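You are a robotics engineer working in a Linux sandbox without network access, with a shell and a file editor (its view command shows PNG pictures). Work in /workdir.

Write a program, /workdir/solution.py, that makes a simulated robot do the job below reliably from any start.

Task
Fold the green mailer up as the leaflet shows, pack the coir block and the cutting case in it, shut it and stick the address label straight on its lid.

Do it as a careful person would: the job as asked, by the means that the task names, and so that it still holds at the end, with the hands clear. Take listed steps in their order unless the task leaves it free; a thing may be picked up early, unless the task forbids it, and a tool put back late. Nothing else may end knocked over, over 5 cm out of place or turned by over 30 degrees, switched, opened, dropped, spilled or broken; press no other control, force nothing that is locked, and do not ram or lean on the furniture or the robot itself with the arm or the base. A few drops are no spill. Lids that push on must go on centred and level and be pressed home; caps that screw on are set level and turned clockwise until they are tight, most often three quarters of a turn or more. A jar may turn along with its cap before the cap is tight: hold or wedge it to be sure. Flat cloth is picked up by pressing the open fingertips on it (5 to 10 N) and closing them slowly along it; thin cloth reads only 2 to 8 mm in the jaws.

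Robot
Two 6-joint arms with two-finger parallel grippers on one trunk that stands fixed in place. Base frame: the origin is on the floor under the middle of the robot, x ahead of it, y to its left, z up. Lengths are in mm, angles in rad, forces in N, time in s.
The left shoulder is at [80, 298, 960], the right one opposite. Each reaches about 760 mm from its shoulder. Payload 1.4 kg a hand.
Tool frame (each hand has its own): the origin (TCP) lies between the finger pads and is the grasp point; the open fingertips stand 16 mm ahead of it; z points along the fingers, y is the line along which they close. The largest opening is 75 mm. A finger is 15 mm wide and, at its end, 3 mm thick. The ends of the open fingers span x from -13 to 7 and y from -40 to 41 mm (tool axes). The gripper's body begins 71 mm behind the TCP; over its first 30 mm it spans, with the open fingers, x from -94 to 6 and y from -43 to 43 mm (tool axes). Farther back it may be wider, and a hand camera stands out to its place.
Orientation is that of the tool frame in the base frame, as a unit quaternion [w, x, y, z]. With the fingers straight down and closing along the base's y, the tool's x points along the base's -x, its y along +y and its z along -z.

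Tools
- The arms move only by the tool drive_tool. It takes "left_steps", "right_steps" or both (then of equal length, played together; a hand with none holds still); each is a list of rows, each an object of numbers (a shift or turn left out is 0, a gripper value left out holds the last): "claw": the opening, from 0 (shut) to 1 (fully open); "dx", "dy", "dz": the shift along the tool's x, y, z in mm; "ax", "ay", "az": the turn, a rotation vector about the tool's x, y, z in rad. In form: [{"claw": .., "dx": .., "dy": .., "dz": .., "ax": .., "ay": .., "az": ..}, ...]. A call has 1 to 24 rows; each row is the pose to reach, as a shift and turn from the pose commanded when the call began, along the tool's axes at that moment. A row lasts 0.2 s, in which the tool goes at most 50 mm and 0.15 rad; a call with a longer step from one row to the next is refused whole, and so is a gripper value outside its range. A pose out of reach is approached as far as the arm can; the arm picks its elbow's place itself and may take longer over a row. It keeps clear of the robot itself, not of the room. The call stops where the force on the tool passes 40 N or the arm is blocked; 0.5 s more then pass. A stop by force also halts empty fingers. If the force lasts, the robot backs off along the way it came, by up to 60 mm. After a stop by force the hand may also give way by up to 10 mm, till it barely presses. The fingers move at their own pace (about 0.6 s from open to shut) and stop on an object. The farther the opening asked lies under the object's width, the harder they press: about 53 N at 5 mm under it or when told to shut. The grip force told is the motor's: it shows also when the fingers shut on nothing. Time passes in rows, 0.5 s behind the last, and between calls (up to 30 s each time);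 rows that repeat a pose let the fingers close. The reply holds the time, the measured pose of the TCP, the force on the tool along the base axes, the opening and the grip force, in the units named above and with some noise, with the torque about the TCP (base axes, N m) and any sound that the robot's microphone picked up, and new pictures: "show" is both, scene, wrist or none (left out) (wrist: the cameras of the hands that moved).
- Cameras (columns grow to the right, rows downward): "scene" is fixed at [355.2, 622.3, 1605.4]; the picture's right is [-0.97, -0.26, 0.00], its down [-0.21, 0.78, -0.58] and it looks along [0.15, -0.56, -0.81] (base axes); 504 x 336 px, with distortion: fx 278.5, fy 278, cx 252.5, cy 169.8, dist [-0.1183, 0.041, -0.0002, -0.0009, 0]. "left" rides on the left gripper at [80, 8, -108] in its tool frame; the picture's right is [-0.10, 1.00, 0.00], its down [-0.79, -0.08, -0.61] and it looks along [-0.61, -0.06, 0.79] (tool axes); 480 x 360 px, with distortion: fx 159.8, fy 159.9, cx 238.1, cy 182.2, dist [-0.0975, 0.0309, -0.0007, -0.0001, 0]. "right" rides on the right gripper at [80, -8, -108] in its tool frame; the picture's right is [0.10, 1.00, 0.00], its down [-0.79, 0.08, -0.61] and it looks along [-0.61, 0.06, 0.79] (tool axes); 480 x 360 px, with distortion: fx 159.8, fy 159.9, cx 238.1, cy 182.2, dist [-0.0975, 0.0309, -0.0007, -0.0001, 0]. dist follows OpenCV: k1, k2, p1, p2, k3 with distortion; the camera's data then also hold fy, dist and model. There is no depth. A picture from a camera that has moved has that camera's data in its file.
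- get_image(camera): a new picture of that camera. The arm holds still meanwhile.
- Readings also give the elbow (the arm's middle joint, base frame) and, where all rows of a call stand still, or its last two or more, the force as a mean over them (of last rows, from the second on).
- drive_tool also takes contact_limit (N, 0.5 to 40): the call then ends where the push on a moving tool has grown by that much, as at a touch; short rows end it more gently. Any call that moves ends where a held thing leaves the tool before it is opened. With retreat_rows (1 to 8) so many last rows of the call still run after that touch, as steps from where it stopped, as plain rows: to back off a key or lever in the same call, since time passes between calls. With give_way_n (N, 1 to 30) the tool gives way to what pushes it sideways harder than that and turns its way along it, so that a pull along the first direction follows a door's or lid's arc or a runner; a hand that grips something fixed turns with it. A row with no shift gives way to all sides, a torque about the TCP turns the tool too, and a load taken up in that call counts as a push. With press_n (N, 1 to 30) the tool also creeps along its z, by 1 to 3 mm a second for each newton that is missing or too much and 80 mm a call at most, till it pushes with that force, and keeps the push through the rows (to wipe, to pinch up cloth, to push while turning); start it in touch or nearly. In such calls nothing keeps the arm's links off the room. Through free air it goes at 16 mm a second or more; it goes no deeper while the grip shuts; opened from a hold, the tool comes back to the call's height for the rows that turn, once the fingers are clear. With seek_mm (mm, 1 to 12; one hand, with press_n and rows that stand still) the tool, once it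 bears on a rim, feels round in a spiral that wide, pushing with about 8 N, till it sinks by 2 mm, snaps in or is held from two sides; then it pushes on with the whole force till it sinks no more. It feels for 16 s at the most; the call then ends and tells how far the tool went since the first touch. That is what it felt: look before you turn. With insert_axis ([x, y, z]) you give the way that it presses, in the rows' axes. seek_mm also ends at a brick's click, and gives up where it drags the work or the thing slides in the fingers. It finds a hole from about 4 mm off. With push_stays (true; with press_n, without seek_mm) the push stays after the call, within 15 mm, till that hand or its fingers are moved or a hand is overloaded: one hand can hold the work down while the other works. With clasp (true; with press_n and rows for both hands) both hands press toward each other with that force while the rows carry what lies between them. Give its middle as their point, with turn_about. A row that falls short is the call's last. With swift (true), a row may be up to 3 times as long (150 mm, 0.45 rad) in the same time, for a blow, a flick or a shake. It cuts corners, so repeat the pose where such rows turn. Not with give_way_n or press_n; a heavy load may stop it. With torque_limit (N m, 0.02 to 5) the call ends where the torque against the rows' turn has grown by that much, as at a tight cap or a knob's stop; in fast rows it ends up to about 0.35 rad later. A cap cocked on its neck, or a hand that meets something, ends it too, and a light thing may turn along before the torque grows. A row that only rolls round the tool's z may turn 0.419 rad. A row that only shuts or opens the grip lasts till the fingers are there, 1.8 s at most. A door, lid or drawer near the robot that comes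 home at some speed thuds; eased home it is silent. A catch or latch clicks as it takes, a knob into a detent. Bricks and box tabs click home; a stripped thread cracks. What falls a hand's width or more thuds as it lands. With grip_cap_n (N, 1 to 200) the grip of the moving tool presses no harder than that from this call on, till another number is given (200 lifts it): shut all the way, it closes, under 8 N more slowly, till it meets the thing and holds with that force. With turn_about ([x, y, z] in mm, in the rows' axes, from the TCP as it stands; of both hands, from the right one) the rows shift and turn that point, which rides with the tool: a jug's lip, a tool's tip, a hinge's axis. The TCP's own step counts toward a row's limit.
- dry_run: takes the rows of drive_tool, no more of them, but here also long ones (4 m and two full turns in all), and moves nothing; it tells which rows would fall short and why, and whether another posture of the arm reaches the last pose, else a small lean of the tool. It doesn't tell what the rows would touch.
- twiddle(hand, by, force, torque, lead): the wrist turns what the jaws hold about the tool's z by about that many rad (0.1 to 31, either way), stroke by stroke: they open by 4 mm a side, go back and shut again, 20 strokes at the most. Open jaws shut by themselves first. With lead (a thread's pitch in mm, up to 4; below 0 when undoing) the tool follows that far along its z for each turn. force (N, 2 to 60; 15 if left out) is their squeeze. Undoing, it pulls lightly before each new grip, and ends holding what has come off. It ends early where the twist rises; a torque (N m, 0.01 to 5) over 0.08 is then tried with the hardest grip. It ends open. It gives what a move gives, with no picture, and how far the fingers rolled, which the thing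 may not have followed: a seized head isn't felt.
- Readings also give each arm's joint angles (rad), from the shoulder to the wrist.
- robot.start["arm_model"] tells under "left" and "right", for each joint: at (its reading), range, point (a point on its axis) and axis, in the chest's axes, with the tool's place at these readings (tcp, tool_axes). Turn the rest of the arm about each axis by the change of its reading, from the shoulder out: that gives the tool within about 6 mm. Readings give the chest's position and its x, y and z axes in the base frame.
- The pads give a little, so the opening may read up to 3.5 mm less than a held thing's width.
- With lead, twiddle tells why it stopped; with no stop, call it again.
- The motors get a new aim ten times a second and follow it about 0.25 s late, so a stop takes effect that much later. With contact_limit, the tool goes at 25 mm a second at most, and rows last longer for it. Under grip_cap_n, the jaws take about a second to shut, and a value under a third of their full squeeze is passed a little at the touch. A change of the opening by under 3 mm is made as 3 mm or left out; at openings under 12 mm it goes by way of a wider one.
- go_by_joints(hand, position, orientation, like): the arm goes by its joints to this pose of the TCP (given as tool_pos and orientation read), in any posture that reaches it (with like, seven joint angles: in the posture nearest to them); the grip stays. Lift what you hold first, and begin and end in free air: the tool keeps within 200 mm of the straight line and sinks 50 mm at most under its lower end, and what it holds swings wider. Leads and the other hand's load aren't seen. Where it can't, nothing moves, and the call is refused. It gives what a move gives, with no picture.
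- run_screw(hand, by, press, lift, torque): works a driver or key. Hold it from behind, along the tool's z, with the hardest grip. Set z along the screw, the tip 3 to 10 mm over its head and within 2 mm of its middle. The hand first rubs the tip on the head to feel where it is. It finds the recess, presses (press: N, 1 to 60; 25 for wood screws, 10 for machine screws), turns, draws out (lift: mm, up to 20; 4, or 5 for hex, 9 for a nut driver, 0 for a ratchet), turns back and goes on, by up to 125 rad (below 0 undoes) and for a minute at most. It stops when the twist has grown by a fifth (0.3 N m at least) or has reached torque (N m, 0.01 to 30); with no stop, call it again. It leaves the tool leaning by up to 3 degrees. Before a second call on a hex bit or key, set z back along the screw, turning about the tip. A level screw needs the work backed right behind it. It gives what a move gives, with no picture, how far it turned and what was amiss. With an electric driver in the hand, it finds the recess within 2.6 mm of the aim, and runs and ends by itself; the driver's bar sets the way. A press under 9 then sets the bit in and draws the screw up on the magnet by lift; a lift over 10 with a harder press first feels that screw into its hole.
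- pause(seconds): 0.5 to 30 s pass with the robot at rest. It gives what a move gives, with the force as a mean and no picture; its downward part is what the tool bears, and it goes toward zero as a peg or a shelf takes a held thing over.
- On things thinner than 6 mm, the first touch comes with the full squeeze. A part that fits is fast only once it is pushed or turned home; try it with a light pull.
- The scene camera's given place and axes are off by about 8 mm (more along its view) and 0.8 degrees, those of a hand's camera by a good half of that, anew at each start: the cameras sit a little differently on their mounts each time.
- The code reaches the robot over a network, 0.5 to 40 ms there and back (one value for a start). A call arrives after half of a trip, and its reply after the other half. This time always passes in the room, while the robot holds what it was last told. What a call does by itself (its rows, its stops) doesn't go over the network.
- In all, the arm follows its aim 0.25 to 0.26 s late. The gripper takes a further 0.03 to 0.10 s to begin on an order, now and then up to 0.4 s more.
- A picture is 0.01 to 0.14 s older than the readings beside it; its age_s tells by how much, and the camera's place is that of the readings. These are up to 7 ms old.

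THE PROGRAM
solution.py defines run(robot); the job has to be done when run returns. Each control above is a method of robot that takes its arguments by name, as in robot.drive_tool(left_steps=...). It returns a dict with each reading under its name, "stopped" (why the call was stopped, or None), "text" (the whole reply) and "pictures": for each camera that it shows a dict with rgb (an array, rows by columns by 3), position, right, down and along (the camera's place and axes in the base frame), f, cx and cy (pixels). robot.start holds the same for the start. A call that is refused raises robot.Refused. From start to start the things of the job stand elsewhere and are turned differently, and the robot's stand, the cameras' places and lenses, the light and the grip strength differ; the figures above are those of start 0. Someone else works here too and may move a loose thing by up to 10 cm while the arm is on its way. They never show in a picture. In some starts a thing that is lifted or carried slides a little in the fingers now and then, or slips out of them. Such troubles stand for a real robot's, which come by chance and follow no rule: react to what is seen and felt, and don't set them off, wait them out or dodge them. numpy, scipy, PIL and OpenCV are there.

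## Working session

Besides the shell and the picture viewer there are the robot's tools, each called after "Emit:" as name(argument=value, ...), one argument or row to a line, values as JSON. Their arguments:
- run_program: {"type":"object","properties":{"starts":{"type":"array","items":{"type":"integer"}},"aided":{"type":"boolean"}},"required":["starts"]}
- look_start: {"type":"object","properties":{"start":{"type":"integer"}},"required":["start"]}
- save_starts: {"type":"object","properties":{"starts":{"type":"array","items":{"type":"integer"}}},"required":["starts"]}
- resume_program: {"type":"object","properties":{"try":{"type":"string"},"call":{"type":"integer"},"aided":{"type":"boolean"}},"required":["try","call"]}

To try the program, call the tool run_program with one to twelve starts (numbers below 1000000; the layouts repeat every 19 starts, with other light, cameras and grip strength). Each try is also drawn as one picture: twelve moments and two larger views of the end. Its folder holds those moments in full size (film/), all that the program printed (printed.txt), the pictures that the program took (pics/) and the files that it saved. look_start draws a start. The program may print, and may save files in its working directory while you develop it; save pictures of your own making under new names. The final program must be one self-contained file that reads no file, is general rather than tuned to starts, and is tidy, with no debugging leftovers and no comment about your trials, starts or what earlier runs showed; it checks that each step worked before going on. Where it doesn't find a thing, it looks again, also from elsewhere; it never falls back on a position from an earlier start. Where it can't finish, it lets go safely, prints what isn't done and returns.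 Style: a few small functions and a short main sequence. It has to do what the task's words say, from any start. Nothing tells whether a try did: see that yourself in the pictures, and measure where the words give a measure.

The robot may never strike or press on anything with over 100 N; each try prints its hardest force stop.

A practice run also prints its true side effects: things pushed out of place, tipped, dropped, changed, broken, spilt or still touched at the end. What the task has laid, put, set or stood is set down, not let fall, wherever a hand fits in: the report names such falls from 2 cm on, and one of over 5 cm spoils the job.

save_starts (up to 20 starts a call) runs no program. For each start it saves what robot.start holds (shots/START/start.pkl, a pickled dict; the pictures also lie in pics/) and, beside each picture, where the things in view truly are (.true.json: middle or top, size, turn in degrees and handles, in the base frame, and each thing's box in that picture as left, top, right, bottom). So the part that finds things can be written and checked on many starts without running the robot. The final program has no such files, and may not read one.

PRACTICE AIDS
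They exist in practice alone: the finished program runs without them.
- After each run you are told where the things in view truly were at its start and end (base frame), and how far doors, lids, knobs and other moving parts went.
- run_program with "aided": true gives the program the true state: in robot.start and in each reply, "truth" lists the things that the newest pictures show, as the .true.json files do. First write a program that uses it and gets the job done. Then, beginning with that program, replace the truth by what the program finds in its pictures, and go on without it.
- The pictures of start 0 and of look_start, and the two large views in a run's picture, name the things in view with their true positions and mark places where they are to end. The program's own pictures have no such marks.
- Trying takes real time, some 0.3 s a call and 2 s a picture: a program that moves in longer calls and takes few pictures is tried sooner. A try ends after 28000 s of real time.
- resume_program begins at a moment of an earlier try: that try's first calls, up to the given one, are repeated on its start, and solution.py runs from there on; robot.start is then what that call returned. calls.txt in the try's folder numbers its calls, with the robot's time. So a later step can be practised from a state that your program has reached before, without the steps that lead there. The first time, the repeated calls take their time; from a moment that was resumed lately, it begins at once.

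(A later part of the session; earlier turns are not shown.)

```bash
cd /workdir; wc -l src/*.py; ./lg 107_start47 '===== pack_block' '===== stick_label' 140
```

```text
  123 src/1_geometry.py
  172 src/2_arms.py
  314 src/3_vision.py
  234 src/4_rig.py
   84 src/5_calibrate.py
  123 src/6_things.py
  234 src/7_walls.py
  247 src/8_sides.py
  284 src/8p_lid.py
  188 src/8q_label.py
   90 src/9_main.py
 2093 total
===== pack_block call 267 934s
269 LOOK look_inside l 0.88/105 [434 169  -1] -100.7 tilt [-0.2  0.4] err [-0.4  5.5] 0.3
269 THING packed coir block [376. 200.] -39 0.01 err [   7.  -302.5] -38.7
271 THING coir block [368. 509.] 90 0.87 err [-1.   5.8] -0.0
277 !! stopped in row 1 (left hand): the held thing left the tool
TROUBLE stopped in row 1 (left hand): the held thing left the tool
278 !! stopped in row 6 (left hand): the force on the tool changed by as much as was asked
279 release l [-321 -132   14] d [0 0 0] 
280 release r [579   5 232] d [0 0 0] 
281 withdraw l [-323 -132   84] d [-1  1  0] 
282 withdraw l [-323 -132  134] d [0 1 1] 
283 withdraw r [581  -8 301] d [ 1  1 -2] 
284 withdraw r [581  -8 351] d [-1  0  1] 
290 LOOK look_inside l 0.81/101 [433 168  -1] -100.8 tilt [-0.3  0.4] err [-1.2  4.9] 0.1
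290 THING packed coir block [377. 207.] -30 0.01 err [   7.4 -297.9] -30.1
292 THING coir block [497. 170.] -40 0.0 err [ 127. -335.] -39.8
294 THING coir block [368. 509.] 89 0.89 err [-2.   3.6] -0.6
296 THING coir block [369. 511.] -90 0.86 err [-1.   6.2] -0.0
304 fetch l [-1 -8 76] d [5 0 0] w 49.5 
311 LOOK look_inside l 0.82/101 [432 165   0] -100.4 tilt [-0.4  0.2] err [-1.9  3.9] -0.0
311 THING packed coir block [424. 168.] -11 0.85 err [0.  4.4] -1.0
===== pack_case call 311 1002s
313 LOOK look_inside l 0.84/104 [433 165  -1] -100.4 tilt [-0.2  0.3] err [-1.   3.8] -0.0
313 THING packed cutting case [452. 175.] 180 0.2 err [ -16.4 -327.7] -1.4
315 THING cutting case [469. 509.] 91 0.78 err [0.6 6. ] 0.4
323 fetch l [-1 -6 76] d [3 2 1] w 47.9 
330 LOOK look_inside l 0.82/99 [432 163  -1] -100.5 tilt [-0.3  0.2] err [-1.7  4.2] -0.0
330 THING packed cutting case [427. 164.] -2 0.59 err [0.  4.9] 2.1
===== turn_for_shutting call 330 1037s
332 LOOK take_wall l 0.87/125 [435 164   1] -100.7 tilt [0.  0.9] err [1.1 5.2] -0.3 lid:-3/-2
333 take_wall l [-5 92 30] d [1 1 0] 
334 pinch l [-5 92 30] d [ 1  0 -2] w 8.6 
   spot turn_for_shutting<run [445.  -5.] 2 edge 288
336 carry l [75 17 31] d [ 1  0 11] w 8.6 
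===== fold_wings call 336 1064s
338 LOOK take_lid r 0.92/104 [446  -7   1] 1.5 tilt [0.1 0.2] err [3.3 2.9] 0.4 lid:-3/-2
339 take_lid r [ 54 -60 108] d [-1  1  0] 
340 pinch r [ 54 -60 108] d [-2  1 -1] w 2.2 
341 take_lid r [ 51 -60 108] d [0 1 0] w 2.0 
342 let_go l [-52  92  95] d [-1 -2  1] 
343 fold_wing r [ 52 -60 108] d [-1  0 -3] w 2.0 
346 LOOK fold_wing l 0.84/135 [444  -8   0] 2.1 tilt [-0.5  0.1] err [0.7 1.8] 0.4 lid:-3/-0
347 fold_wing l [ 75 115 108] d [-4 -3 -2] 
348 fold_wing l [ 54 117 108] d [-6 -4 -4] 
349 fold_wing l [ 47 112 108] d [-5 -4 -3] 
350 fold_wing l [ 45  65 108] d [-4  2 -2] 
351 fold_wing l [ 52  54 108] d [-4  0 -3] w 6.5 
353 pinch l [ 52  54 108] d [-4 -1 -3] w 6.5 
354 let_go r [  52 -127  160] d [-1 -1 -3] 
355 fold_wing l [ 52  54 108] d [-4  0 -5] w 6.1 
357 LOOK fold_wing r 0.87/148 [445  -8   1] 3.3 tilt [ 0.4 -0.2] err [3.5 3.7] -0.1 lid:-4/-2 flap:-4/-1 Lwing:172/172
358 fold_wing r [  76 -115  108] d [-1  2 -1] 
359 fold_wing r [  55 -117  108] d [-10   3  -5] 
360 fold_wing r [  48 -112  108] d [-4  1 -4] 
361 fold_wing r [ 46 -65 108] d [-6 -3 -3] 
362 fold_wing r [ 46 -54 108] d [-3 -3 -5] w 16.4 
364 let_go r [  46 -109  151] d [ 1 -3 -1] 
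   options 0.89/109 0.76/97 0.77/96 0.90/108 0.89/109
366 LOOK review r 0.90/108 [444  -9  -3] 3.1 tilt [-0.3  0.2] err [4.7 5.6] -0.4 lid:-4/-2 flap:-4/-1 Lwing:172/172 Rwing:60/93
===== centre_case call 367 1219s
369 THING packed cutting case [427.  -6.] 86 0.61 err [3.  9.4] -1.9
369 THING packed cutting case [427.  -5.] -97 0.11 err [ 2.6 10.4] -4.9
370 centre_case r [-17   4  52] d [-1  1 -1] 
371 centre_case r [-1 -4 61] d [ 1 -2 -1] 
373 THING packed cutting case [453. -10.] 90 0.51 err [6.  9.4] 1.6
373 THING packed cutting case [435.  -7.] -109 0.05 err [-12.2  12.4] -16.9
===== shut_lid call 374 1260s
375 tuck_flap l [ 50  54 108] d [-1 -2 -3] w 6.1 
   spot tuck_flap<shut_lid [497. -35.] -2 edge 288
376 carry l [105  22 108] d [-4  0 -3] w 6.1 
377 tuck_flap l [17 54 93] d [-4 -1 -2] w 6.1 
   options 0.77/65 0.82/67 0.78/69 0.72/65
379 LOOK tuck_flap r 0.82/67 [496 -35   0] 0.0 tilt [ 0.3 -0.1] err [3.3 4.3] 0.0 lid:44/42 Lwing:172/172 Rwing:93/93
380 tuck_flap r [-46   0 166] d [0 2 1] 
381 press_flap l [17 54 93] d [-2  0 -5] w 6.3 
381 press_flap r [-60   0 146] d [-5 -2 -5] 
382 press_flap l [17 54 93] d [-5 -2 -5] w 6.5 
382 press_flap r [-62   0 128] d [-4 -3 -6] 
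383 press_flap l [18 54 95] d [-6 -3 -3] w 6.3 
383 press_flap r [-53   0 116] d [ 0 -5 -7] 
384 press_flap l [20 54 96] d [-9 -4 -2] w 6.1 
384 press_flap r [-29   0 100] d [ 5 -6  2] 
385 press_flap l [11 54 85] d [-15  -7  -1] w 6.1 
385 press_flap r [-37   0  78] d [ 7 -8  4] 
386 press_flap l [ 7 54 77] d [-16  -8   0] w 6.1 
386 press_flap r [-42   0  70] d [  3 -10  -1] 
387 tuck_flap l [ 7 54 77] d [-9 -5 -1] w 6.1 
387 tuck_flap r [-59   0  78] d [-3 -3  0] 
388 tuck_flap r [ -3   0 107] d [-1 -2  0] 
   options 0.87/73 0.49/44
389 LOOK tuck_flap r 0.87/73 [489 -42   1] 3.0 tilt [ 1.  -0.1] err [0.5 2. ] 0.1 lid:68/66 flap:103/105 Lwing:172/172 Rwing:93/92
390 hand_over_lid r [-9  0 95] d [-1  0 -2] 
391 hand_over_lid l [ 9 54 80] d [-9 -4 -1] w 6.1 
392 hand_over_lid l [-10 151  94] d [-1  2 -2] 
393 shut_lid r [-18   0  65] d [-7  0  4] 
395 lift_off r [-18   0 145] d [-2  0 -2] 
   options 0.82/76 0.91/86 0.66/59
398 LOOK shut_lid r 0.91/86 [483 -44   1] -0.1 tilt [ 0.6 -0.3] err [2.1 1. ] 0.5 lid:70/70 flap:101/104 Lwing:100/103 Rwing:93/92
TROUBLE the lid did not stay shut shut_lid:1812
399 release l [-154  443  230] d [-2  1  1] 
400 release r [-12  -1 145] d [-1  0  1] 
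401 withdraw l [-166  443  299] d [-1  1 -3] 
402 withdraw l [-166  443  349] d [ 0 -2  1] 
403 withdraw r [-22 -26 209] d [ 0 -1 -2] 
404 withdraw r [-22 -26 259] d [ 0 -1 -1] 
   options 0.95/109 0.63/82 0.95/109 0.95/109 0.86/95
408 LOOK review l 0.95/109 [484 -43  -2] -0.8 tilt [-0.4  0.3] err [3.1 1.2] -0.2 lid:71/70 flap:103/104 Lwing:100/103 Rwing:93/92
   options 0.95/109 0.81/100 0.79/90 0.90/96 0.95/109
409 LOOK review l 0.95/109 [483 -43  -2] -0.8 tilt [-0.4  0.2] err [2.9 1.4] -0.3 lid:71/70 flap:104/104 Lwing:100/103 Rwing:93/92
412 shut_lid r [-18   0  65] d [-5 -3  5] 
414 lift_off r [-18   0 145] d [ 0 -1 -2] 
   options 0.75/99 0.85/82 0.66/67
416 LOOK shut_lid r 0.85/82 [482 -45   2] -0.0 tilt [ 0.7 -0.5] err [ 1.4 -0.2] 0.6 lid:73/74 flap:101/101 Lwing:100/103 Rwing:93/92
TROUBLE the lid did not stay shut shut_lid:1812
417 release l [-152  445  230] d [-3  1  0] 
418 release r [-15   4 143] d [ 0 -1 -2] 
419 withdraw l [-164  445  299] d [-1  1 -1] 
420 withdraw l [-164  445  349] d [-2  0  2] 
421 withdraw r [-27 -19 208] d [-1 -1 -2] 
422 withdraw r [-27 -19 258] d [ 0  0 -2] 
   options 0.95/109 0.63/83 0.78/102 0.95/109 0.87/97
426 LOOK review l 0.95/109 [483 -44  -1] -1.0 tilt [-0.5  0.2] err [2.5 0.8] -0.4 lid:76/74 flap:102/101 Lwing:100/103 Rwing:93/92
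   options 0.95/109 0.77/91 0.76/90 0.93/100 0.95/110
427 LOOK review l 0.95/110 [483 -44  -1] -1.0 tilt [-0.5  0.2] err [2.6 0.8] -0.4 lid:76/74 flap:99/101 Lwing:100/103 Rwing:93/92
430 shut_lid r [-18   0  65] d [-8 -4  5] 
432 lift_off r [-18   0 145] d [-2  1 -2] 
   options 0.68/69 0.79/80 0.68/63
434 LOOK shut_lid r 0.79/80 [481 -44   3] -0.0 tilt [ 0.8 -0.4] err [1.6 0.5] 0.6 lid:71/71 flap:103/102 Lwing:100/103 Rwing:93/92
TROUBLE the lid did not stay shut shut_lid:1812
435 release l [-151  444  230] d [-1  2  0] 
436 release r [-15   3 142] d [-2  1 -1] 
437 withdraw l [-164  444  299] d [-1  1 -2] 
438 withdraw l [-164  444  349] d [-2 -1  2] 
439 withdraw r [-27 -20 207] d [ 0 -2 -2] 
440 withdraw r [-27 -20 257] d [ 1 -1  0] 
   options 0.95/109 0.61/79 0.80/103 0.95/109 0.86/96
444 LOOK review l 0.95/109 [483 -44  -1] -0.9 tilt [-0.3  0.2] err [3.2 1. ] -0.3 lid:72/71 flap:103/102 Lwing:100/103 Rwing:93/92
   options 0.95/109 0.80/99 0.77/88 0.87/94 0.95/109
445 LOOK review l 0.95/109 [483 -44  -1] -0.9 tilt [-0.3  0.2] err [3.2 0.9] -0.3 lid:72/71 flap:104/102 Lwing:100/103 Rwing:93/92
448 shut_lid r [-18   0  65] d [-7 -5  5] 
```

```bash
cd /workdir; cat src/6_things.py; cat src/9_main.py
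```

```text
# ---------------------------------------------------------------- picking and placing

def find_thing(rig, name):
    """Look for a thing from above its side of the table, from one place after another."""
    arm, height = (rig.right, 75) if name == 'label' else (rig.left, 0)
    spots = [(430, 370), (540, 290), (380, 450), (500, 160)]
    for i in np.roll(range(len(spots)), -rig.tries):
        x, y = spots[i]
        rig.travel(arm, Way((x, y * arm.side, 230 + height / 2), aim((400 - x) / 6), gap=0), ROOM)
        pose, score = search_thing(rig.view(arm), name, flat(460, np.clip(y, 300, 400) * arm.side, 0, height), 232)
        if score > 0.45 and (name != 'label' or norm(pose.p - arm.frame.p) > 170):
            rig.things[name] = pose
            return pose
    raise Trouble(f'the {name} was not found')


GRIPS = [(abs(pitch) / 12 + abs(cant) / 3, Way((4 + 30 * sin(abs(cant))) * Z, turn(X, cant) @ aim(pitch, 0, roll)))
         for cant, pitch, roll in product((0, -6, 6, -12, 12), sorted(range(-30, 31, 6), key=abs), (0, 180))]
HALF_TURN = Pose(NIL, turn(Z, 180))


def plan_route(rig, grip, start, goal):
    """How easily the left hand carries a thing from pose to pose, and the poses, as low as other things allow."""
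    line = np.linspace(start.p, goal.p, 12)
    lift = 28 if cKDTree(rig.fixtures()).query(line)[0].min() < 75 else 14
    via = turn(Z, -bearing(line[6] - shoulder(1)))
    first, last = (bearing(via @ pose.R @ grip.R @ -X) for pose in (start, goal))
    routes = [[Pose(p + lift * Z, R) for p, R in zip(line, spin(2, np.radians(start.yaw + (last - first) * shares)))]
              for shares in np.linspace(0, 1, 12) ** vec(1, 3, 0.4)[:, None]]
    return max(((ease(rig, rig.left, grip, start, goal, *route), route) for route in routes), key=lambda plan: plan[0])


def plan_grip(rig, pose, goal, grips=GRIPS):
    """How the left hand best takes a thing across its width, and which way round it comes to a goal."""
    plans = [(min(plan_route(rig, grip, pose, end)[0], 7) - cost, grip, end)
             for cost, grip in grips for end in (goal, goal @ HALF_TURN)]
    return max(plans, key=lambda plan: plan[0])


def hover(rig, name, goal, grips):
    """Bring the open left hand right over a thing; return its pose, the grip and the pose at the goal."""
    for _ in range(4):
        guess = rig.things.get(name) or find_thing(rig, name)
        _, grip, end = plan_grip(rig, guess, goal, grips)
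        rig.travel(rig.left, Way(60 * Z, grip.R, gap=72), guess)
        pose, score = search_thing(rig.view(rig.left), name, guess, 64)
        if score > 0.4 and norm(pose.p - guess.p) < 15 and abs(wrap(pose.yaw - guess.yaw, 180)) < 15:
            rig.things[name] = pose
            return flat(*pose.p[:2], guess.yaw + wrap(pose.yaw - guess.yaw, 180)), grip, end
        rig.things[name] = pose if score > 0.5 else find_thing(rig, name)
    raise Trouble(f'the {name} could not be made out')


def check_held(rig, name):
    if abs(rig.left.width - 2 * SIZES[name][1]) > 6:
        raise Trouble(f'the {name} is not in the hand')


def pick(rig, name, pose, grip):
    arm = rig.left
    rig.things.pop(name, None)
    rig.go(arm, Way(32 * Z, grip.R), frame=pose)
    rig.settle(arm)
    rig.go(arm, grip, frame=pose, step=6)
    if pose.inverse(arm.pose(arm.at).p)[2] > grip.p[2] + 7:
        raise Trouble(f'the fingers did not get round the {name}')
    rig.go(arm, Way(gap=0), Way(), Way(), Way(), Way(), grip_cap_n=12)
    check_held(rig, name)
    arm.holds = name


def bring(rig, grip, start, goal):
    first, *others = (in_room(grip, pose, Way()) for pose in plan_route(rig, grip, start, goal)[1])
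    rig.go(rig.left, first, frame=ROOM, step=12)
    rig.settle(rig.left)
    rig.go(rig.left, *others, frame=ROOM)


def set_down(rig, name, grip, pose):
    arm = rig.left
    rig.go(arm, Way(grip.p + 12 * Z, grip.R), frame=pose, step=12)
    rig.go(arm, grip, Way(push=-2 * Z), Way(push=-2 * Z), frame=pose, step=5)
    check_held(rig, name)
    arm.holds = None
    rig.go(arm, Way(gap=arm.width + 6), Way(), grip_cap_n=200)
    rig.go(arm, Way(grip.p + 25 * Z), Way(75 * Z), frame=pose)


def nearness(name, pose, other, other_pose):
    return cKDTree(top_points(other, other_pose)).query(top_points(name, pose))[0].min()


def parking_spots(rig):
    return [flat(max(rig.edge + 45, 370) + dx, min(rig.end - 72, 505), 90) for dx in (0, 100)]


def park(rig, name, spot):
    pose, grip, spot = hover(rig, name, spot, GRIPS)
    pick(rig, name, pose, grip)
    bring(rig, grip, pose, spot)
    set_down(rig, name, grip, spot)
    rig.things[name] = spot


def find_feeder(rig):
    rig.feeder = feeder_points(find_thing(rig, 'label'))
    rest(rig, rig.right)


def clear_table(rig):
    """Put block and case aside, out of the blank's way."""
    spots = parking_spots(rig)
    for name in CONTENTS:
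        find_thing(rig, name)
    for _ in CONTENTS:
        moves = [(name, spot, other) for name, other in (CONTENTS, CONTENTS[::-1]) for spot in spots
                 if min(norm(rig.things[name].p - spot.p) for spot in spots) > 25]
        if moves:
            name, spot, _ = max(moves, key=lambda move: min(nearness(*move, rig.things[move[2]]), 35)
                                - norm(rig.things[move[0]].p - move[1].p) / 100)
            park(rig, name, spot)


# ---------------------------------------------------------------- the job

STEPS = {                                                    # each with the hinges that it may leave half bent
    calibrate: (),
    find_feeder: (),
    clear_table: (),
    crease_walls: ('floor', 'back', 'front'),
    fold_front: ('front', 'floor'),
    fold_back: ('back', 'floor', 'lid'),
    fold_right_ears: ('back', 'lid', 'right back ear', 'right front ear'),
    fold_right_side: ('right outer', 'right top', 'right inner', 'back', 'lid'),
    lean_lid_back: ('lid',),
    fold_left_ears: ('lid', 'left back ear', 'left front ear'),
    fold_left_side: ('left outer', 'left top', 'left inner'),
    turn_for_packing: (),
    pack_block: (),
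    pack_case: (),
    turn_for_shutting: (),
    fold_wings: ('lid', 'right wing'),
    centre_case: (),
    shut_lid: ('lid', 'flap'),
    stick_label: (),
    smooth_label: ()}


def release(rig, arm):
    """Set down or let go what a hand holds, unless it is the label."""
    if arm.holds in CONTENTS and arm.width > 30:
        with suppress(Trouble):
            rig.go(arm, Way(arm.here(ROOM).p * vec(1, 1, 0) + 4 * Z), frame=ROOM, step=5, contact_limit=10)
    if rig.angles[arm.name + ' wing'] > 120:
        rig.bend({arm.name + ' wing': 103}, 1)
    if arm.holds != 'label':
        gap, arm.holds = min(arm.width + (36 if arm.holds == 'lid' else 16), 75), None
        with suppress(Trouble):
            rig.go(arm, Way(gap=gap), Way(), grip_cap_n=200)


def withdraw(rig):
    """Free the hands and take them away; at first the left keeps the lid with its wing."""
    left = rig.left
    keeps = left.holds == 'lid' and left.width > 3.7 and rig.tries < 2
    arms = [rig.right] if keeps else rig.arms
    for arm in arms:
        arm.lever = NIL
        release(rig, arm)
    for arm in arms:
        with suppress(Trouble):
            rig.go(arm, behind(arm.here(), 70), step=12)
        with suppress(Trouble):
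            rig.go(arm, Way(arm.here().p + 50 * Z))
    for arm in arms:
        with suppress(Trouble):
            rest(rig, arm, arm.gap)


def review(rig, hinges):
    """See afresh where the mailer is and how some of its hinges stand."""
    for arm in rig.arms[::-1] if 'right' in hinges[0] else rig.arms:
        with suppress(Trouble):
            if arm.holds:
                continue
            rig.travel(arm, Way((-110, 150 * arm.side, 190), aim(-10, 15 * arm.side, -30 * arm.side), gap=0))
            rig.bend({name: rig.angles[name] for name in hinges}, 15)
            for name in hinges:
                rig.look(arm, *({name: angle} for angle in ((0, 16) if name == 'floor' else (0, 30, 60, 95))))
            return rest(rig, arm)
    raise Trouble('the mailer was not seen')


def attempt(rig, step):
    """Do a step, beginning it anew where it goes wrong; return whether it is done."""
    for rig.tries in range(5):
        try:
            if rig.tries and STEPS[step]:
                review(rig, STEPS[step])
            step(rig)
            return True
        except Trouble as trouble:
            print(f'{step.__name__}: {trouble}')
            withdraw(rig)
    return False


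def run(robot):
    rig, steps = Rig(robot), list(STEPS)
    while steps and attempt(rig, steps[0]):
        del steps[0]
    if steps:
        print('Not done:', ', '.join(step.__name__.replace('_', ' ') for step in steps))
```

```bash
cd /workdir; cat src/8p_lid.py; ./lg 107_start47 '===== shut_lid' '===== smooth_label' 200 | tail -50
```

```text
# ---------------------------------------------------------------- packing and shutting

BLOCK_PLACE, CASE_PLACE = Pose(vec(-1, -8, 3), turn(Z, 90)), Pose(vec(-1, -6, 20), turn(Z, 97))


def turn_for_packing(rig):
    """Turn the box so that its front faces the things and its lid is out of the wrist's way."""
    left = rig.left
    take_wall(rig, left)
    inside = [Way(vec(u, 0, z), aim(0, 0, 90)) for u, z in ((0, 7), (0, 80), (-110, 20))]
    rig.carry(left, best_spot(rig, flat(440, 170, -105), {left: inside + [on_wall(left), behind(on_wall(left), 70)]}))
    let_go(rig, left, 36, 60)


def look_inside(rig, name, place):
    """The pose of a thing in the box, or None if it is not seen there."""
    left = rig.left
    rig.travel(left, Way((-105, 0, 130), aim(0, 0, 90), gap=2 * SIZES[name][1] + 13))
    pose, score = search_thing(rig.look(left), 'packed ' + name, levelled(left.frame) @ place, 40)
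    return pose if score > 0.38 and name not in rig.things else None


def fetch(rig, name, place):
    """Take a thing from the table and lay it into the box."""
    left, upright = rig.left, GRIPS[:2]
    before = levelled(left.frame) @ Pose(-110 * X, place.R)
    if plan_grip(rig, rig.things.get(name) or find_thing(rig, name), before, upright)[0] < 3:
        others = [rig.things[other].p for other in CONTENTS if other != name and other in rig.things]
        park(rig, name, max(parking_spots(rig), key=lambda spot: min([norm(spot.p - p) for p in others] + [99])))
    pose, grip, before = hover(rig, name, before, upright)
    pick(rig, name, pose, grip)
    bring(rig, grip, pose, before)
    rig.go(left, Way((-105, 0, 76)), Way((*place.p[:2], 76)))
    rig.settle(left)
    set_down(rig, name, grip, Pose(left.frame(place.p + 3 * Y), before.R))


def shift(rig, name, pose, goal):
    """Set a thing right that lies in the box."""
    _, grip, goal = plan_grip(rig, goal, goal, GRIPS[:2])
    pose = Pose(pose.p, turn(Z, wrap(pose.yaw - goal.yaw, 180)) @ goal.R)
    rig.go(rig.left, Way(75 * Z, grip.R), frame=pose)
    pick(rig, name, pose, grip)
    rig.go(rig.left, Way(grip.p + 10 * Z), frame=pose, step=5)
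    set_down(rig, name, grip, goal)


def pack(rig, name, place, leeway):
    """Lay a thing into the middle of the box, clear of where the lid's wings come down."""
    if look_inside(rig, name, place) is None:
        fetch(rig, name, place)
    for _ in range(3):
        pose = look_inside(rig, name, place)
        goal = levelled(rig.left.frame) @ place
        if pose is None or (abs(goal.inverse(pose.p)[:2]) < (leeway, 14)).all() and abs(wrap(pose.yaw - goal.yaw, 180)) < 15:
            return
        shift(rig, name, pose, goal)


def pack_block(rig):
    pack(rig, 'coir block', BLOCK_PLACE, 14)


def pack_case(rig):
    pack(rig, 'cutting case', CASE_PLACE, 7)


def wing_tool(arm):
    lean = 77 if arm.side > 0 else 52
    return tool(vec(0, -arm.side * sin(lean), -cos(lean)), -Z)


def on_wing(arm, angle, force=0, behind_lid=7, r=33):
    """One finger leads a wing round to an angle, while the other keeps behind the upright lid."""
    along, inward = arm.side * Y * cos(angle) - X * sin(angle), -X * cos(angle) - arm.side * Y * sin(angle)
    finger = vec(51.5, 85 * arm.side, 108) + r * along - np.interp(angle, (0, 90), (4, 2)) * inward
    gap = max(53 + behind_lid - finger[0], 14)
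    return Way(finger + X * gap / 2, wing_tool(arm), gap, force * inward)


def lid_frame(rig, arm):
    """The mailer's frame, shifted and tipped along with the lid from where that stands upright."""
    seen = card_points(arm.frame, rig.angles, vec(158, 0, 1.5)[None])[0]
    R = arm.frame.R @ turn(Y, -rig.angles['lid'] * (rig.angles['lid'] > 15))
    return Pose(seen - R @ vec(51.5, 0, 108), R)


def beside_lid(arm, **more):
    """The jaws round the lid's side, where its wing comes to lie."""
    return Way(vec(51.5, 60 * arm.side, 108), wing_tool(arm), **more)


def take_lid(rig, arm):
    way = beside_lid(arm, gap=40)
    rig.travel(arm, behind(way, 88), lid_frame(rig, arm))
    rig.look(arm)
    rig.go(arm, behind(way, 80), way, frame=lid_frame(rig, arm))
    pinch(rig, arm, 'lid')
    rig.go(arm, Way(way.p))
    rig.bend({'lid': 0})


def squeezing(arm, gap):
    """Waypoints that lay a half folded wing against the lid and squeeze both together to a gap."""
    return [on_wing(arm, 145, 0, 5), on_wing(arm, 158, 0, 3), Way((52 - max(gap, 5) / 2, 54 * arm.side, 108), gap=gap), Way()]


def fold_wing(rig, arm, gap):
    """Fold a wing against the lid, which the other hand holds."""
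    way = partial(on_wing, arm)
    rig.go(rig.other(arm), Way(push=-6 * Z))
    rig.travel(arm, behind(way(-18), 55), lid_frame(rig, arm))
    rig.look(arm)
    lid = lid_frame(rig, arm)
    rig.go(arm, behind(way(-18), 45), way(-18), frame=lid)
    rig.go(arm, way(0, 3.5), way(20, 3.5), frame=lid, step=8)
    for force in (3.5, 6, 8.5):
        rig.go(arm, way(45, force, r=35), frame=lid, step=8)
        if arm.lag[0] < 5:
            break
    rig.go(arm, *[way(angle, 4.5) for angle in (70, 90, 110)], way(130), frame=lid, step=8)
    rig.go(arm, *squeezing(arm, gap), frame=lid, step=8, grip_cap_n=25)
    rig.pause(6)


def press_wings_in(rig):
    """Press both folded wings in at once, so that the box stays where it is, till the left one lies against the lid."""
    left, right = rig.arms
    for arm in rig.arms:
        rig.travel(arm, behind(on_wing(arm, 75), 55), lid_frame(rig, arm))
        rig.look(arm)
    lid = lid_frame(rig, left)
    rig.move({arm: [behind(on_wing(arm, 75), 45), on_wing(arm, 75), on_wing(arm, 90, 1), on_wing(arm, 110, 2),
                    on_wing(arm, 130, 2), *squeezing(arm, gap)] for arm, gap in ((left, 0), (right, 18))}, lid, 8, grip_cap_n=25)
    let_go(rig, right, 20)
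    rest(rig, right)


def take_left_wing(rig):
    """Get the lid into the left hand, together with its wing, which is folded against it."""
    left, right = rig.arms
    if left.holds == 'lid':
        return
    if rig.angles['right wing'] > 45:
        press_wings_in(rig)
    else:
        take_lid(rig, right)
        if left.holds:
            let_go(rig, left, 36, 80)
        fold_wing(rig, left, 0)
    pinch(rig, left, 'lid', 5.9)
    rig.bend({'left wing': 172}, 1)
    if right.holds:
        let_go(rig, right, 30, 85)


def turn_for_shutting(rig):
    """Turn the box back, so that each hand has a wing on its side; dragged, it would shake its contents about."""
    left = rig.left
    take_wall(rig, left)
    work = {arm: [behind(on_wing(arm, -18), 55), on_wing(arm, 90), on_wing(arm, 172)] for arm in rig.arms}
    work[left].append(on_wall(left))
    rig.carry(left, best_spot(rig, flat(445, 10, -2), work), lift=16)


def fold_wings(rig):
    right = rig.right
    take_left_wing(rig)
    fold_wing(rig, right, 18)
    let_go(rig, right, 20)
    rig.bend({'right wing': 94})
    review(rig, ['right wing'])
    if rig.angles['right wing'] < 45:
        raise Trouble('the right wing did not stay in')
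    rig.bend({'right wing': 93}, 1)


def centre_case(rig):
    """Draw the case back with a fingertip, should it have slid to where a wing or the flap comes down."""
    right = rig.right
    for _ in range(4):
        rig.travel(right, Way((-15, -15, 115), aim(-30, -20, 75), gap=0))
        view = rig.view(right)
        fits = [search_thing(view, 'packed cutting case', right.frame @ place, 28, 15) for place in (CASE_PLACE, CASE_PLACE @ HALF_TURN)]
        pose, score = max(fits, key=lambda fit: fit[1])
        start, goal = right.frame.inverse(pose.p) * vec(1, 1, 0) + 36 * Z, vec(-1, -4, 36)
        if score < 0.3 or norm(goal - start) < 12:
            break
        rig.go(right, Way(start + 16 * Z), step=15)
        rig.go(right, Way(start, push=-3 * Z), Way(goal, push=1.5 * unit(goal - start) - 3 * Z), Way(goal + 25 * Z), step=4)
    rest(rig, right)


def holding_lid(arm, angle, **more):
    hinge, R = vec(51.5, 0, 60.8), turn(Y, -angle)
    return Way(hinge + R @ vec(-2, 54 * arm.side, 47.2), R @ wing_tool(arm), **more)


def on_lid(lid, flap, r, lean, off=4, force=0):
    """The right fingertips on the flap (r > 0 from its hinge) or on the lid (r < 0)."""
    along, inward = swing(X, 90 + lid + flap * (r > 0))
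    p = vec(51.5, 0, 60.8) + 99.4 * swing(X, 90 + lid)[0] + r * along - off * inward
    return Way(p, aim(-lean, -20, 75), 0, force * inward)


def press_flap(rig, stages, extra):
    """The right hand presses on the flap, while the left holds the lid against that."""
    pushing = [on_lid(*stage, force=extra + (6 if stage[1] < 70 else 7.5)) for stage in stages]
    holding = [holding_lid(rig.left, stage[0]) for stage in stages]
    for push, hold in zip(pushing, holding):
        against = -push.push * vec(1, 1, 0)
        hold.push, hold.twist = against - 4 * Z, np.cross(push.p - hold.p, against) * Z * 1.5
    rig.move({rig.left: holding, rig.right: pushing}, step=8)


def bend_flap(rig):
    """Bend the flap round and lower the lid with it, pressing harder where the flap does not follow."""
    extra = 0
    for stages in ([(45, 10, 44, 10), (45, 30, 44, 12)], [(45, 55, 43, 15)], [(42, 80, 42, 25)], [(40, 102, 41, 32), (40, 122, 40, 36)],
                   [(50, 122, 39, 38), (57, 122, 37, 40)], [(62, 120, 33, 40), (67, 116, 29, 40)]):
        press_flap(rig, stages, extra)
        while rig.right.lag @ unit(on_lid(*stages[-1], force=1).push) < -9:
            extra += 1.5
            if extra > 4.5:
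                raise Trouble('the flap did not bend')
            press_flap(rig, stages[-1:], extra)


def tuck_flap(rig):
    """Bend the flap and lead it in behind the front wall."""
    left, right = rig.arms
    work = {left: [holding_lid(left, 0), holding_lid(left, 67), behind(holding_lid(left, 60), 100)],
            right: [on_lid(45, 0, 44, 10, 50), on_lid(40, 116, 34, 36), on_lid(67, 116, 28, 40), on_lid(90, 0, -30, 10)]}
    take_left_wing(rig)
    rig.go(left, *[holding_lid(left, angle) for angle in np.linspace(rig.angles['lid'], 0, 4)[1:]], step=10)
    rig.bend({'lid': 0})
    rig.carry(left, best_spot(rig, flat(485, -5, 2), work, (60, 45, 20)))
    rig.go(left, *[holding_lid(left, angle, push=-5 * Z) for angle in (0, 15, 30, 45)], step=10)
    rig.bend({'lid': 45}, 8)
    rig.travel(right, on_lid(45, 0, 44, 10, 50))
    rig.look(right, *({'flap': angle} for angle in (0, 35, 75)))
    rig.go(right, on_lid(45, 0, 44, 10, 6), step=12)
    bend_flap(rig)
    rig.move({left: [holding_lid(left, 67, push=-4 * Z)], right: [on_lid(67, 100, 25, 40, 14)]})
    rig.go(right, Way((-65, 0, 125), aim(-25, -20, 75)), Way((-20, 0, 125)), on_lid(64, 0, -30, 10, 18), step=12)
    rig.bend({'lid': 66, 'flap': 103})
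    rig.look(right, {'lid': 62, 'flap': 55})
    if rig.angles['flap'] < 85:
        raise Trouble('the flap did not go in')


def hand_over_lid(rig):
    """The right hand keeps the lid down, while the left lets its wing spring out over the contents."""
    left, right = rig.arms
    angle = 64 + np.clip(67 - rig.angles['lid'], -2, 3)
    rig.go(right, on_lid(64, 0, -30, 10, force=1.5), step=6)
    rig.go(left, holding_lid(left, angle), step=4)
    left.holds = None
    out = holding_lid(left, angle, gap=14)
    rig.go(left, out, behind(out, 45, gap=24), behind(holding_lid(left, 60), 100), step=10)


def shut_lid(rig):
    """Tuck the flap, unless it is in, and press the lid home."""
    left, right = rig.arms
    if left.holds or rig.angles['lid'] < 60:
        tuck_flap(rig)
        hand_over_lid(rig)
    else:
        rig.travel(right, on_lid(rig.angles['lid'], 0, -30, 10, 25))
    ways = [on_lid(angle, 0, -30, 10, force=4) for angle in (75, 83, 90)]
    rig.go(right, *ways, on_lid(90, 0, -30, 10, force=8 + rig.tries), step=8)
    rig.pause(5)
    home = right.frame.inverse(right.pose(right.at).p)[2] < 64
    lift_off(rig, right, 80)
    rest(rig, left)
    rig.bend({'left wing': 100}, 1)
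    rig.bend({'lid': 88, 'flap': 90})
    rig.look(right, {'lid': 66, 'flap': 103}, {'lid': 46, 'flap': 68})
    if rig.angles['lid'] < (74 if home else 84):
        raise Trouble('the lid did not stay shut')
    rig.bend({'lid': 91, 'flap': 88}, 1)


   options 0.95/109 0.80/99 0.77/88 0.87/94 0.95/109
445 LOOK review l 0.95/109 [483 -44  -1] -0.9 tilt [-0.3  0.2] err [3.2 0.9] -0.3 lid:72/71 flap:104/102 Lwing:100/103 Rwing:93/92
448 shut_lid r [-18   0  65] d [-7 -5  5] 
450 lift_off r [-18   0 145] d [-1 -1  0] 
   options 0.75/101 0.82/80 0.67/64
452 LOOK shut_lid r 0.75/101 [481 -40   5] -0.2 tilt [ 0.4 -0.8] err [1.4 5.2] 0.4 lid:91/76 flap:90/100 Lwing:100/103 Rwing:93/92
===== stick_label call 452 1451s
454 THING label [ 329. -311.] -11 0.68 err [0.4 2.2] 0.6
   LabelHold(corner=-1, heading=90, roll=-90, pitch=38, flip=0)
457 peel r [-180 -293   92] d [-2 -2 -2] |  coir[-18  -5  11] cutt[ 4 -4 28] Rwing:92 flap:100 lid:76 Lwing:103 @[480 -45] -0.6
458 peel r [-182 -304   78] d [-1  3 13] |  coir[-18  -5  11] cutt[ 4 -4 28] Rwing:92 flap:100 lid:76 @[480 -45] -0.6
459 peel r [-171 -300  117] d [2 1 0] |  coir[-18  -5  11] cutt[ 4 -4 28] Rwing:92 flap:100 lid:76 @[480 -45] -0.6
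460 peel r [-170 -290  151] d [2 0 0] |  coir[-18  -5  11] cutt[ 4 -4 28] Rwing:92 flap:100 lid:76 @[480 -45] -0.6
464 lay_label r [-23 -38 121] d [-1  1  2] 
   searched 0.62 54 -> 0.46 53
465 LOOK lay_label l 0.62/54 [484 -36   5] 0.1 tilt [-0.1  0.1] err [2.2 2.9] 0.1 lid:91/76 flap:88/101 Lwing:100/103 Rwing:93/93
465 THING label on green [-28. -13.] 47 0.36
TROUBLE the label was not seen over the lid stick_label:1980 lay_label:1944 label_offset:2188 label_offset:1929
466 release l [ 72 -13 135] d [-1 -2  2] 
467 withdraw l [ 43  16 192] d [ 0  2 -2] 
468 withdraw l [ 43  16 242] d [ 0  4 -5] 
469 withdraw r [ -23 -102  150] d [ 0 -2 -1] 
470 withdraw r [ -23 -102  200] d [ 2 -2 -2] 
475 THING label [ 351. -258.] -55 0.05 err [-32.4  57.4] 32.8
479 lay_label r [-23 -38 121] d [-2  1  0] 
   searched 0.47 56 -> 0.56 66
480 LOOK lay_label l 0.58/66 [484 -36   6] 0.4 tilt [0.3 0.2] err [2.2 3. ] 0.4 lid:91/76 flap:88/101 Lwing:100/103 Rwing:93/93
480 THING label on green [ 5. 18.] -5 0.7
   label seen [483. -31. 826.] -4.6 true [477.0, -44.0, 840.0] -92.0 28 box  coir[-18  -5  11] cutt[ 4 -4 28] lid:76 Rwing:93 flap:101 Lwing:103 @[482 -39] 0.0
481 lay_label r [-20 -55 121] d [ 0 -2 -1] 
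   searched 0.54 65 -> 0.54 63
482 LOOK lay_label l 0.57/65 [483 -35   6] 0.7 tilt [0.6 0. ] err [1.6 3.1] 0.7 lid:91/76 flap:88/101 Lwing:100/103 Rwing:93/93
482 THING label on green [ 6. 16.] -5 0.69
   label seen [484. -47. 827.] 0.6 true [478.0, -59.0, 841.0] -87.0 27 box  coir[-18  -5  11] cutt[ 4 -4 28] Rwing:93 lid:76 flap:101 Lwing:103 @[482 -39] 0.0
483 lay_label r [-23 -53  65] d [-4  4 13] 
   searched 0.61 72 -> 0.63 74
484 LOOK lay_label l 0.76/73 [483 -34   7] 0.5 tilt [0.7 0.2] err [1.6 2.8] 0.5 lid:91/82 flap:88/96 Lwing:100/103 Rwing:93/93
484 THING label on green [2. 9.] -1 0.78
   label seen [479. -43. 798.] 4.3 true [473.0, -50.0, 813.0] -86.0 4 box  coir[-18  -6  11] cutt[ 4 -5 28] Rwing:93 lid:82 flap:96 Lwing:103 @[482 -37] 0.0
485 lay_label r [-22 -43  65] d [-2  2 14] 
   searched 0.6 74 -> 0.61 74
486 LOOK lay_label l 0.77/74 [485 -27   7] -0.5 tilt [ 0.1 -0.1] err [2.  2.4] 0.1 lid:91/82 flap:88/96 Lwing:100/103 Rwing:93/92
487 stick_label r [-22 -43  62] d [-2  3 15] 
488 stick_label l [ 22  10 106] d [1 3 1] 
489 stick_label l [22 10 55] d [3 1 4] 
490 leave_label r [-22 -43  64] d [-1  2 10] 
491 leave_label r [-22 -57  70] d [0 1 7] 
492 leave_label r [-21 -68  75] d [2 2 8] 
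493 leave_label r [-21 -76  89] d [-1  1  1] 
===== smooth_label call 493 1610s
```

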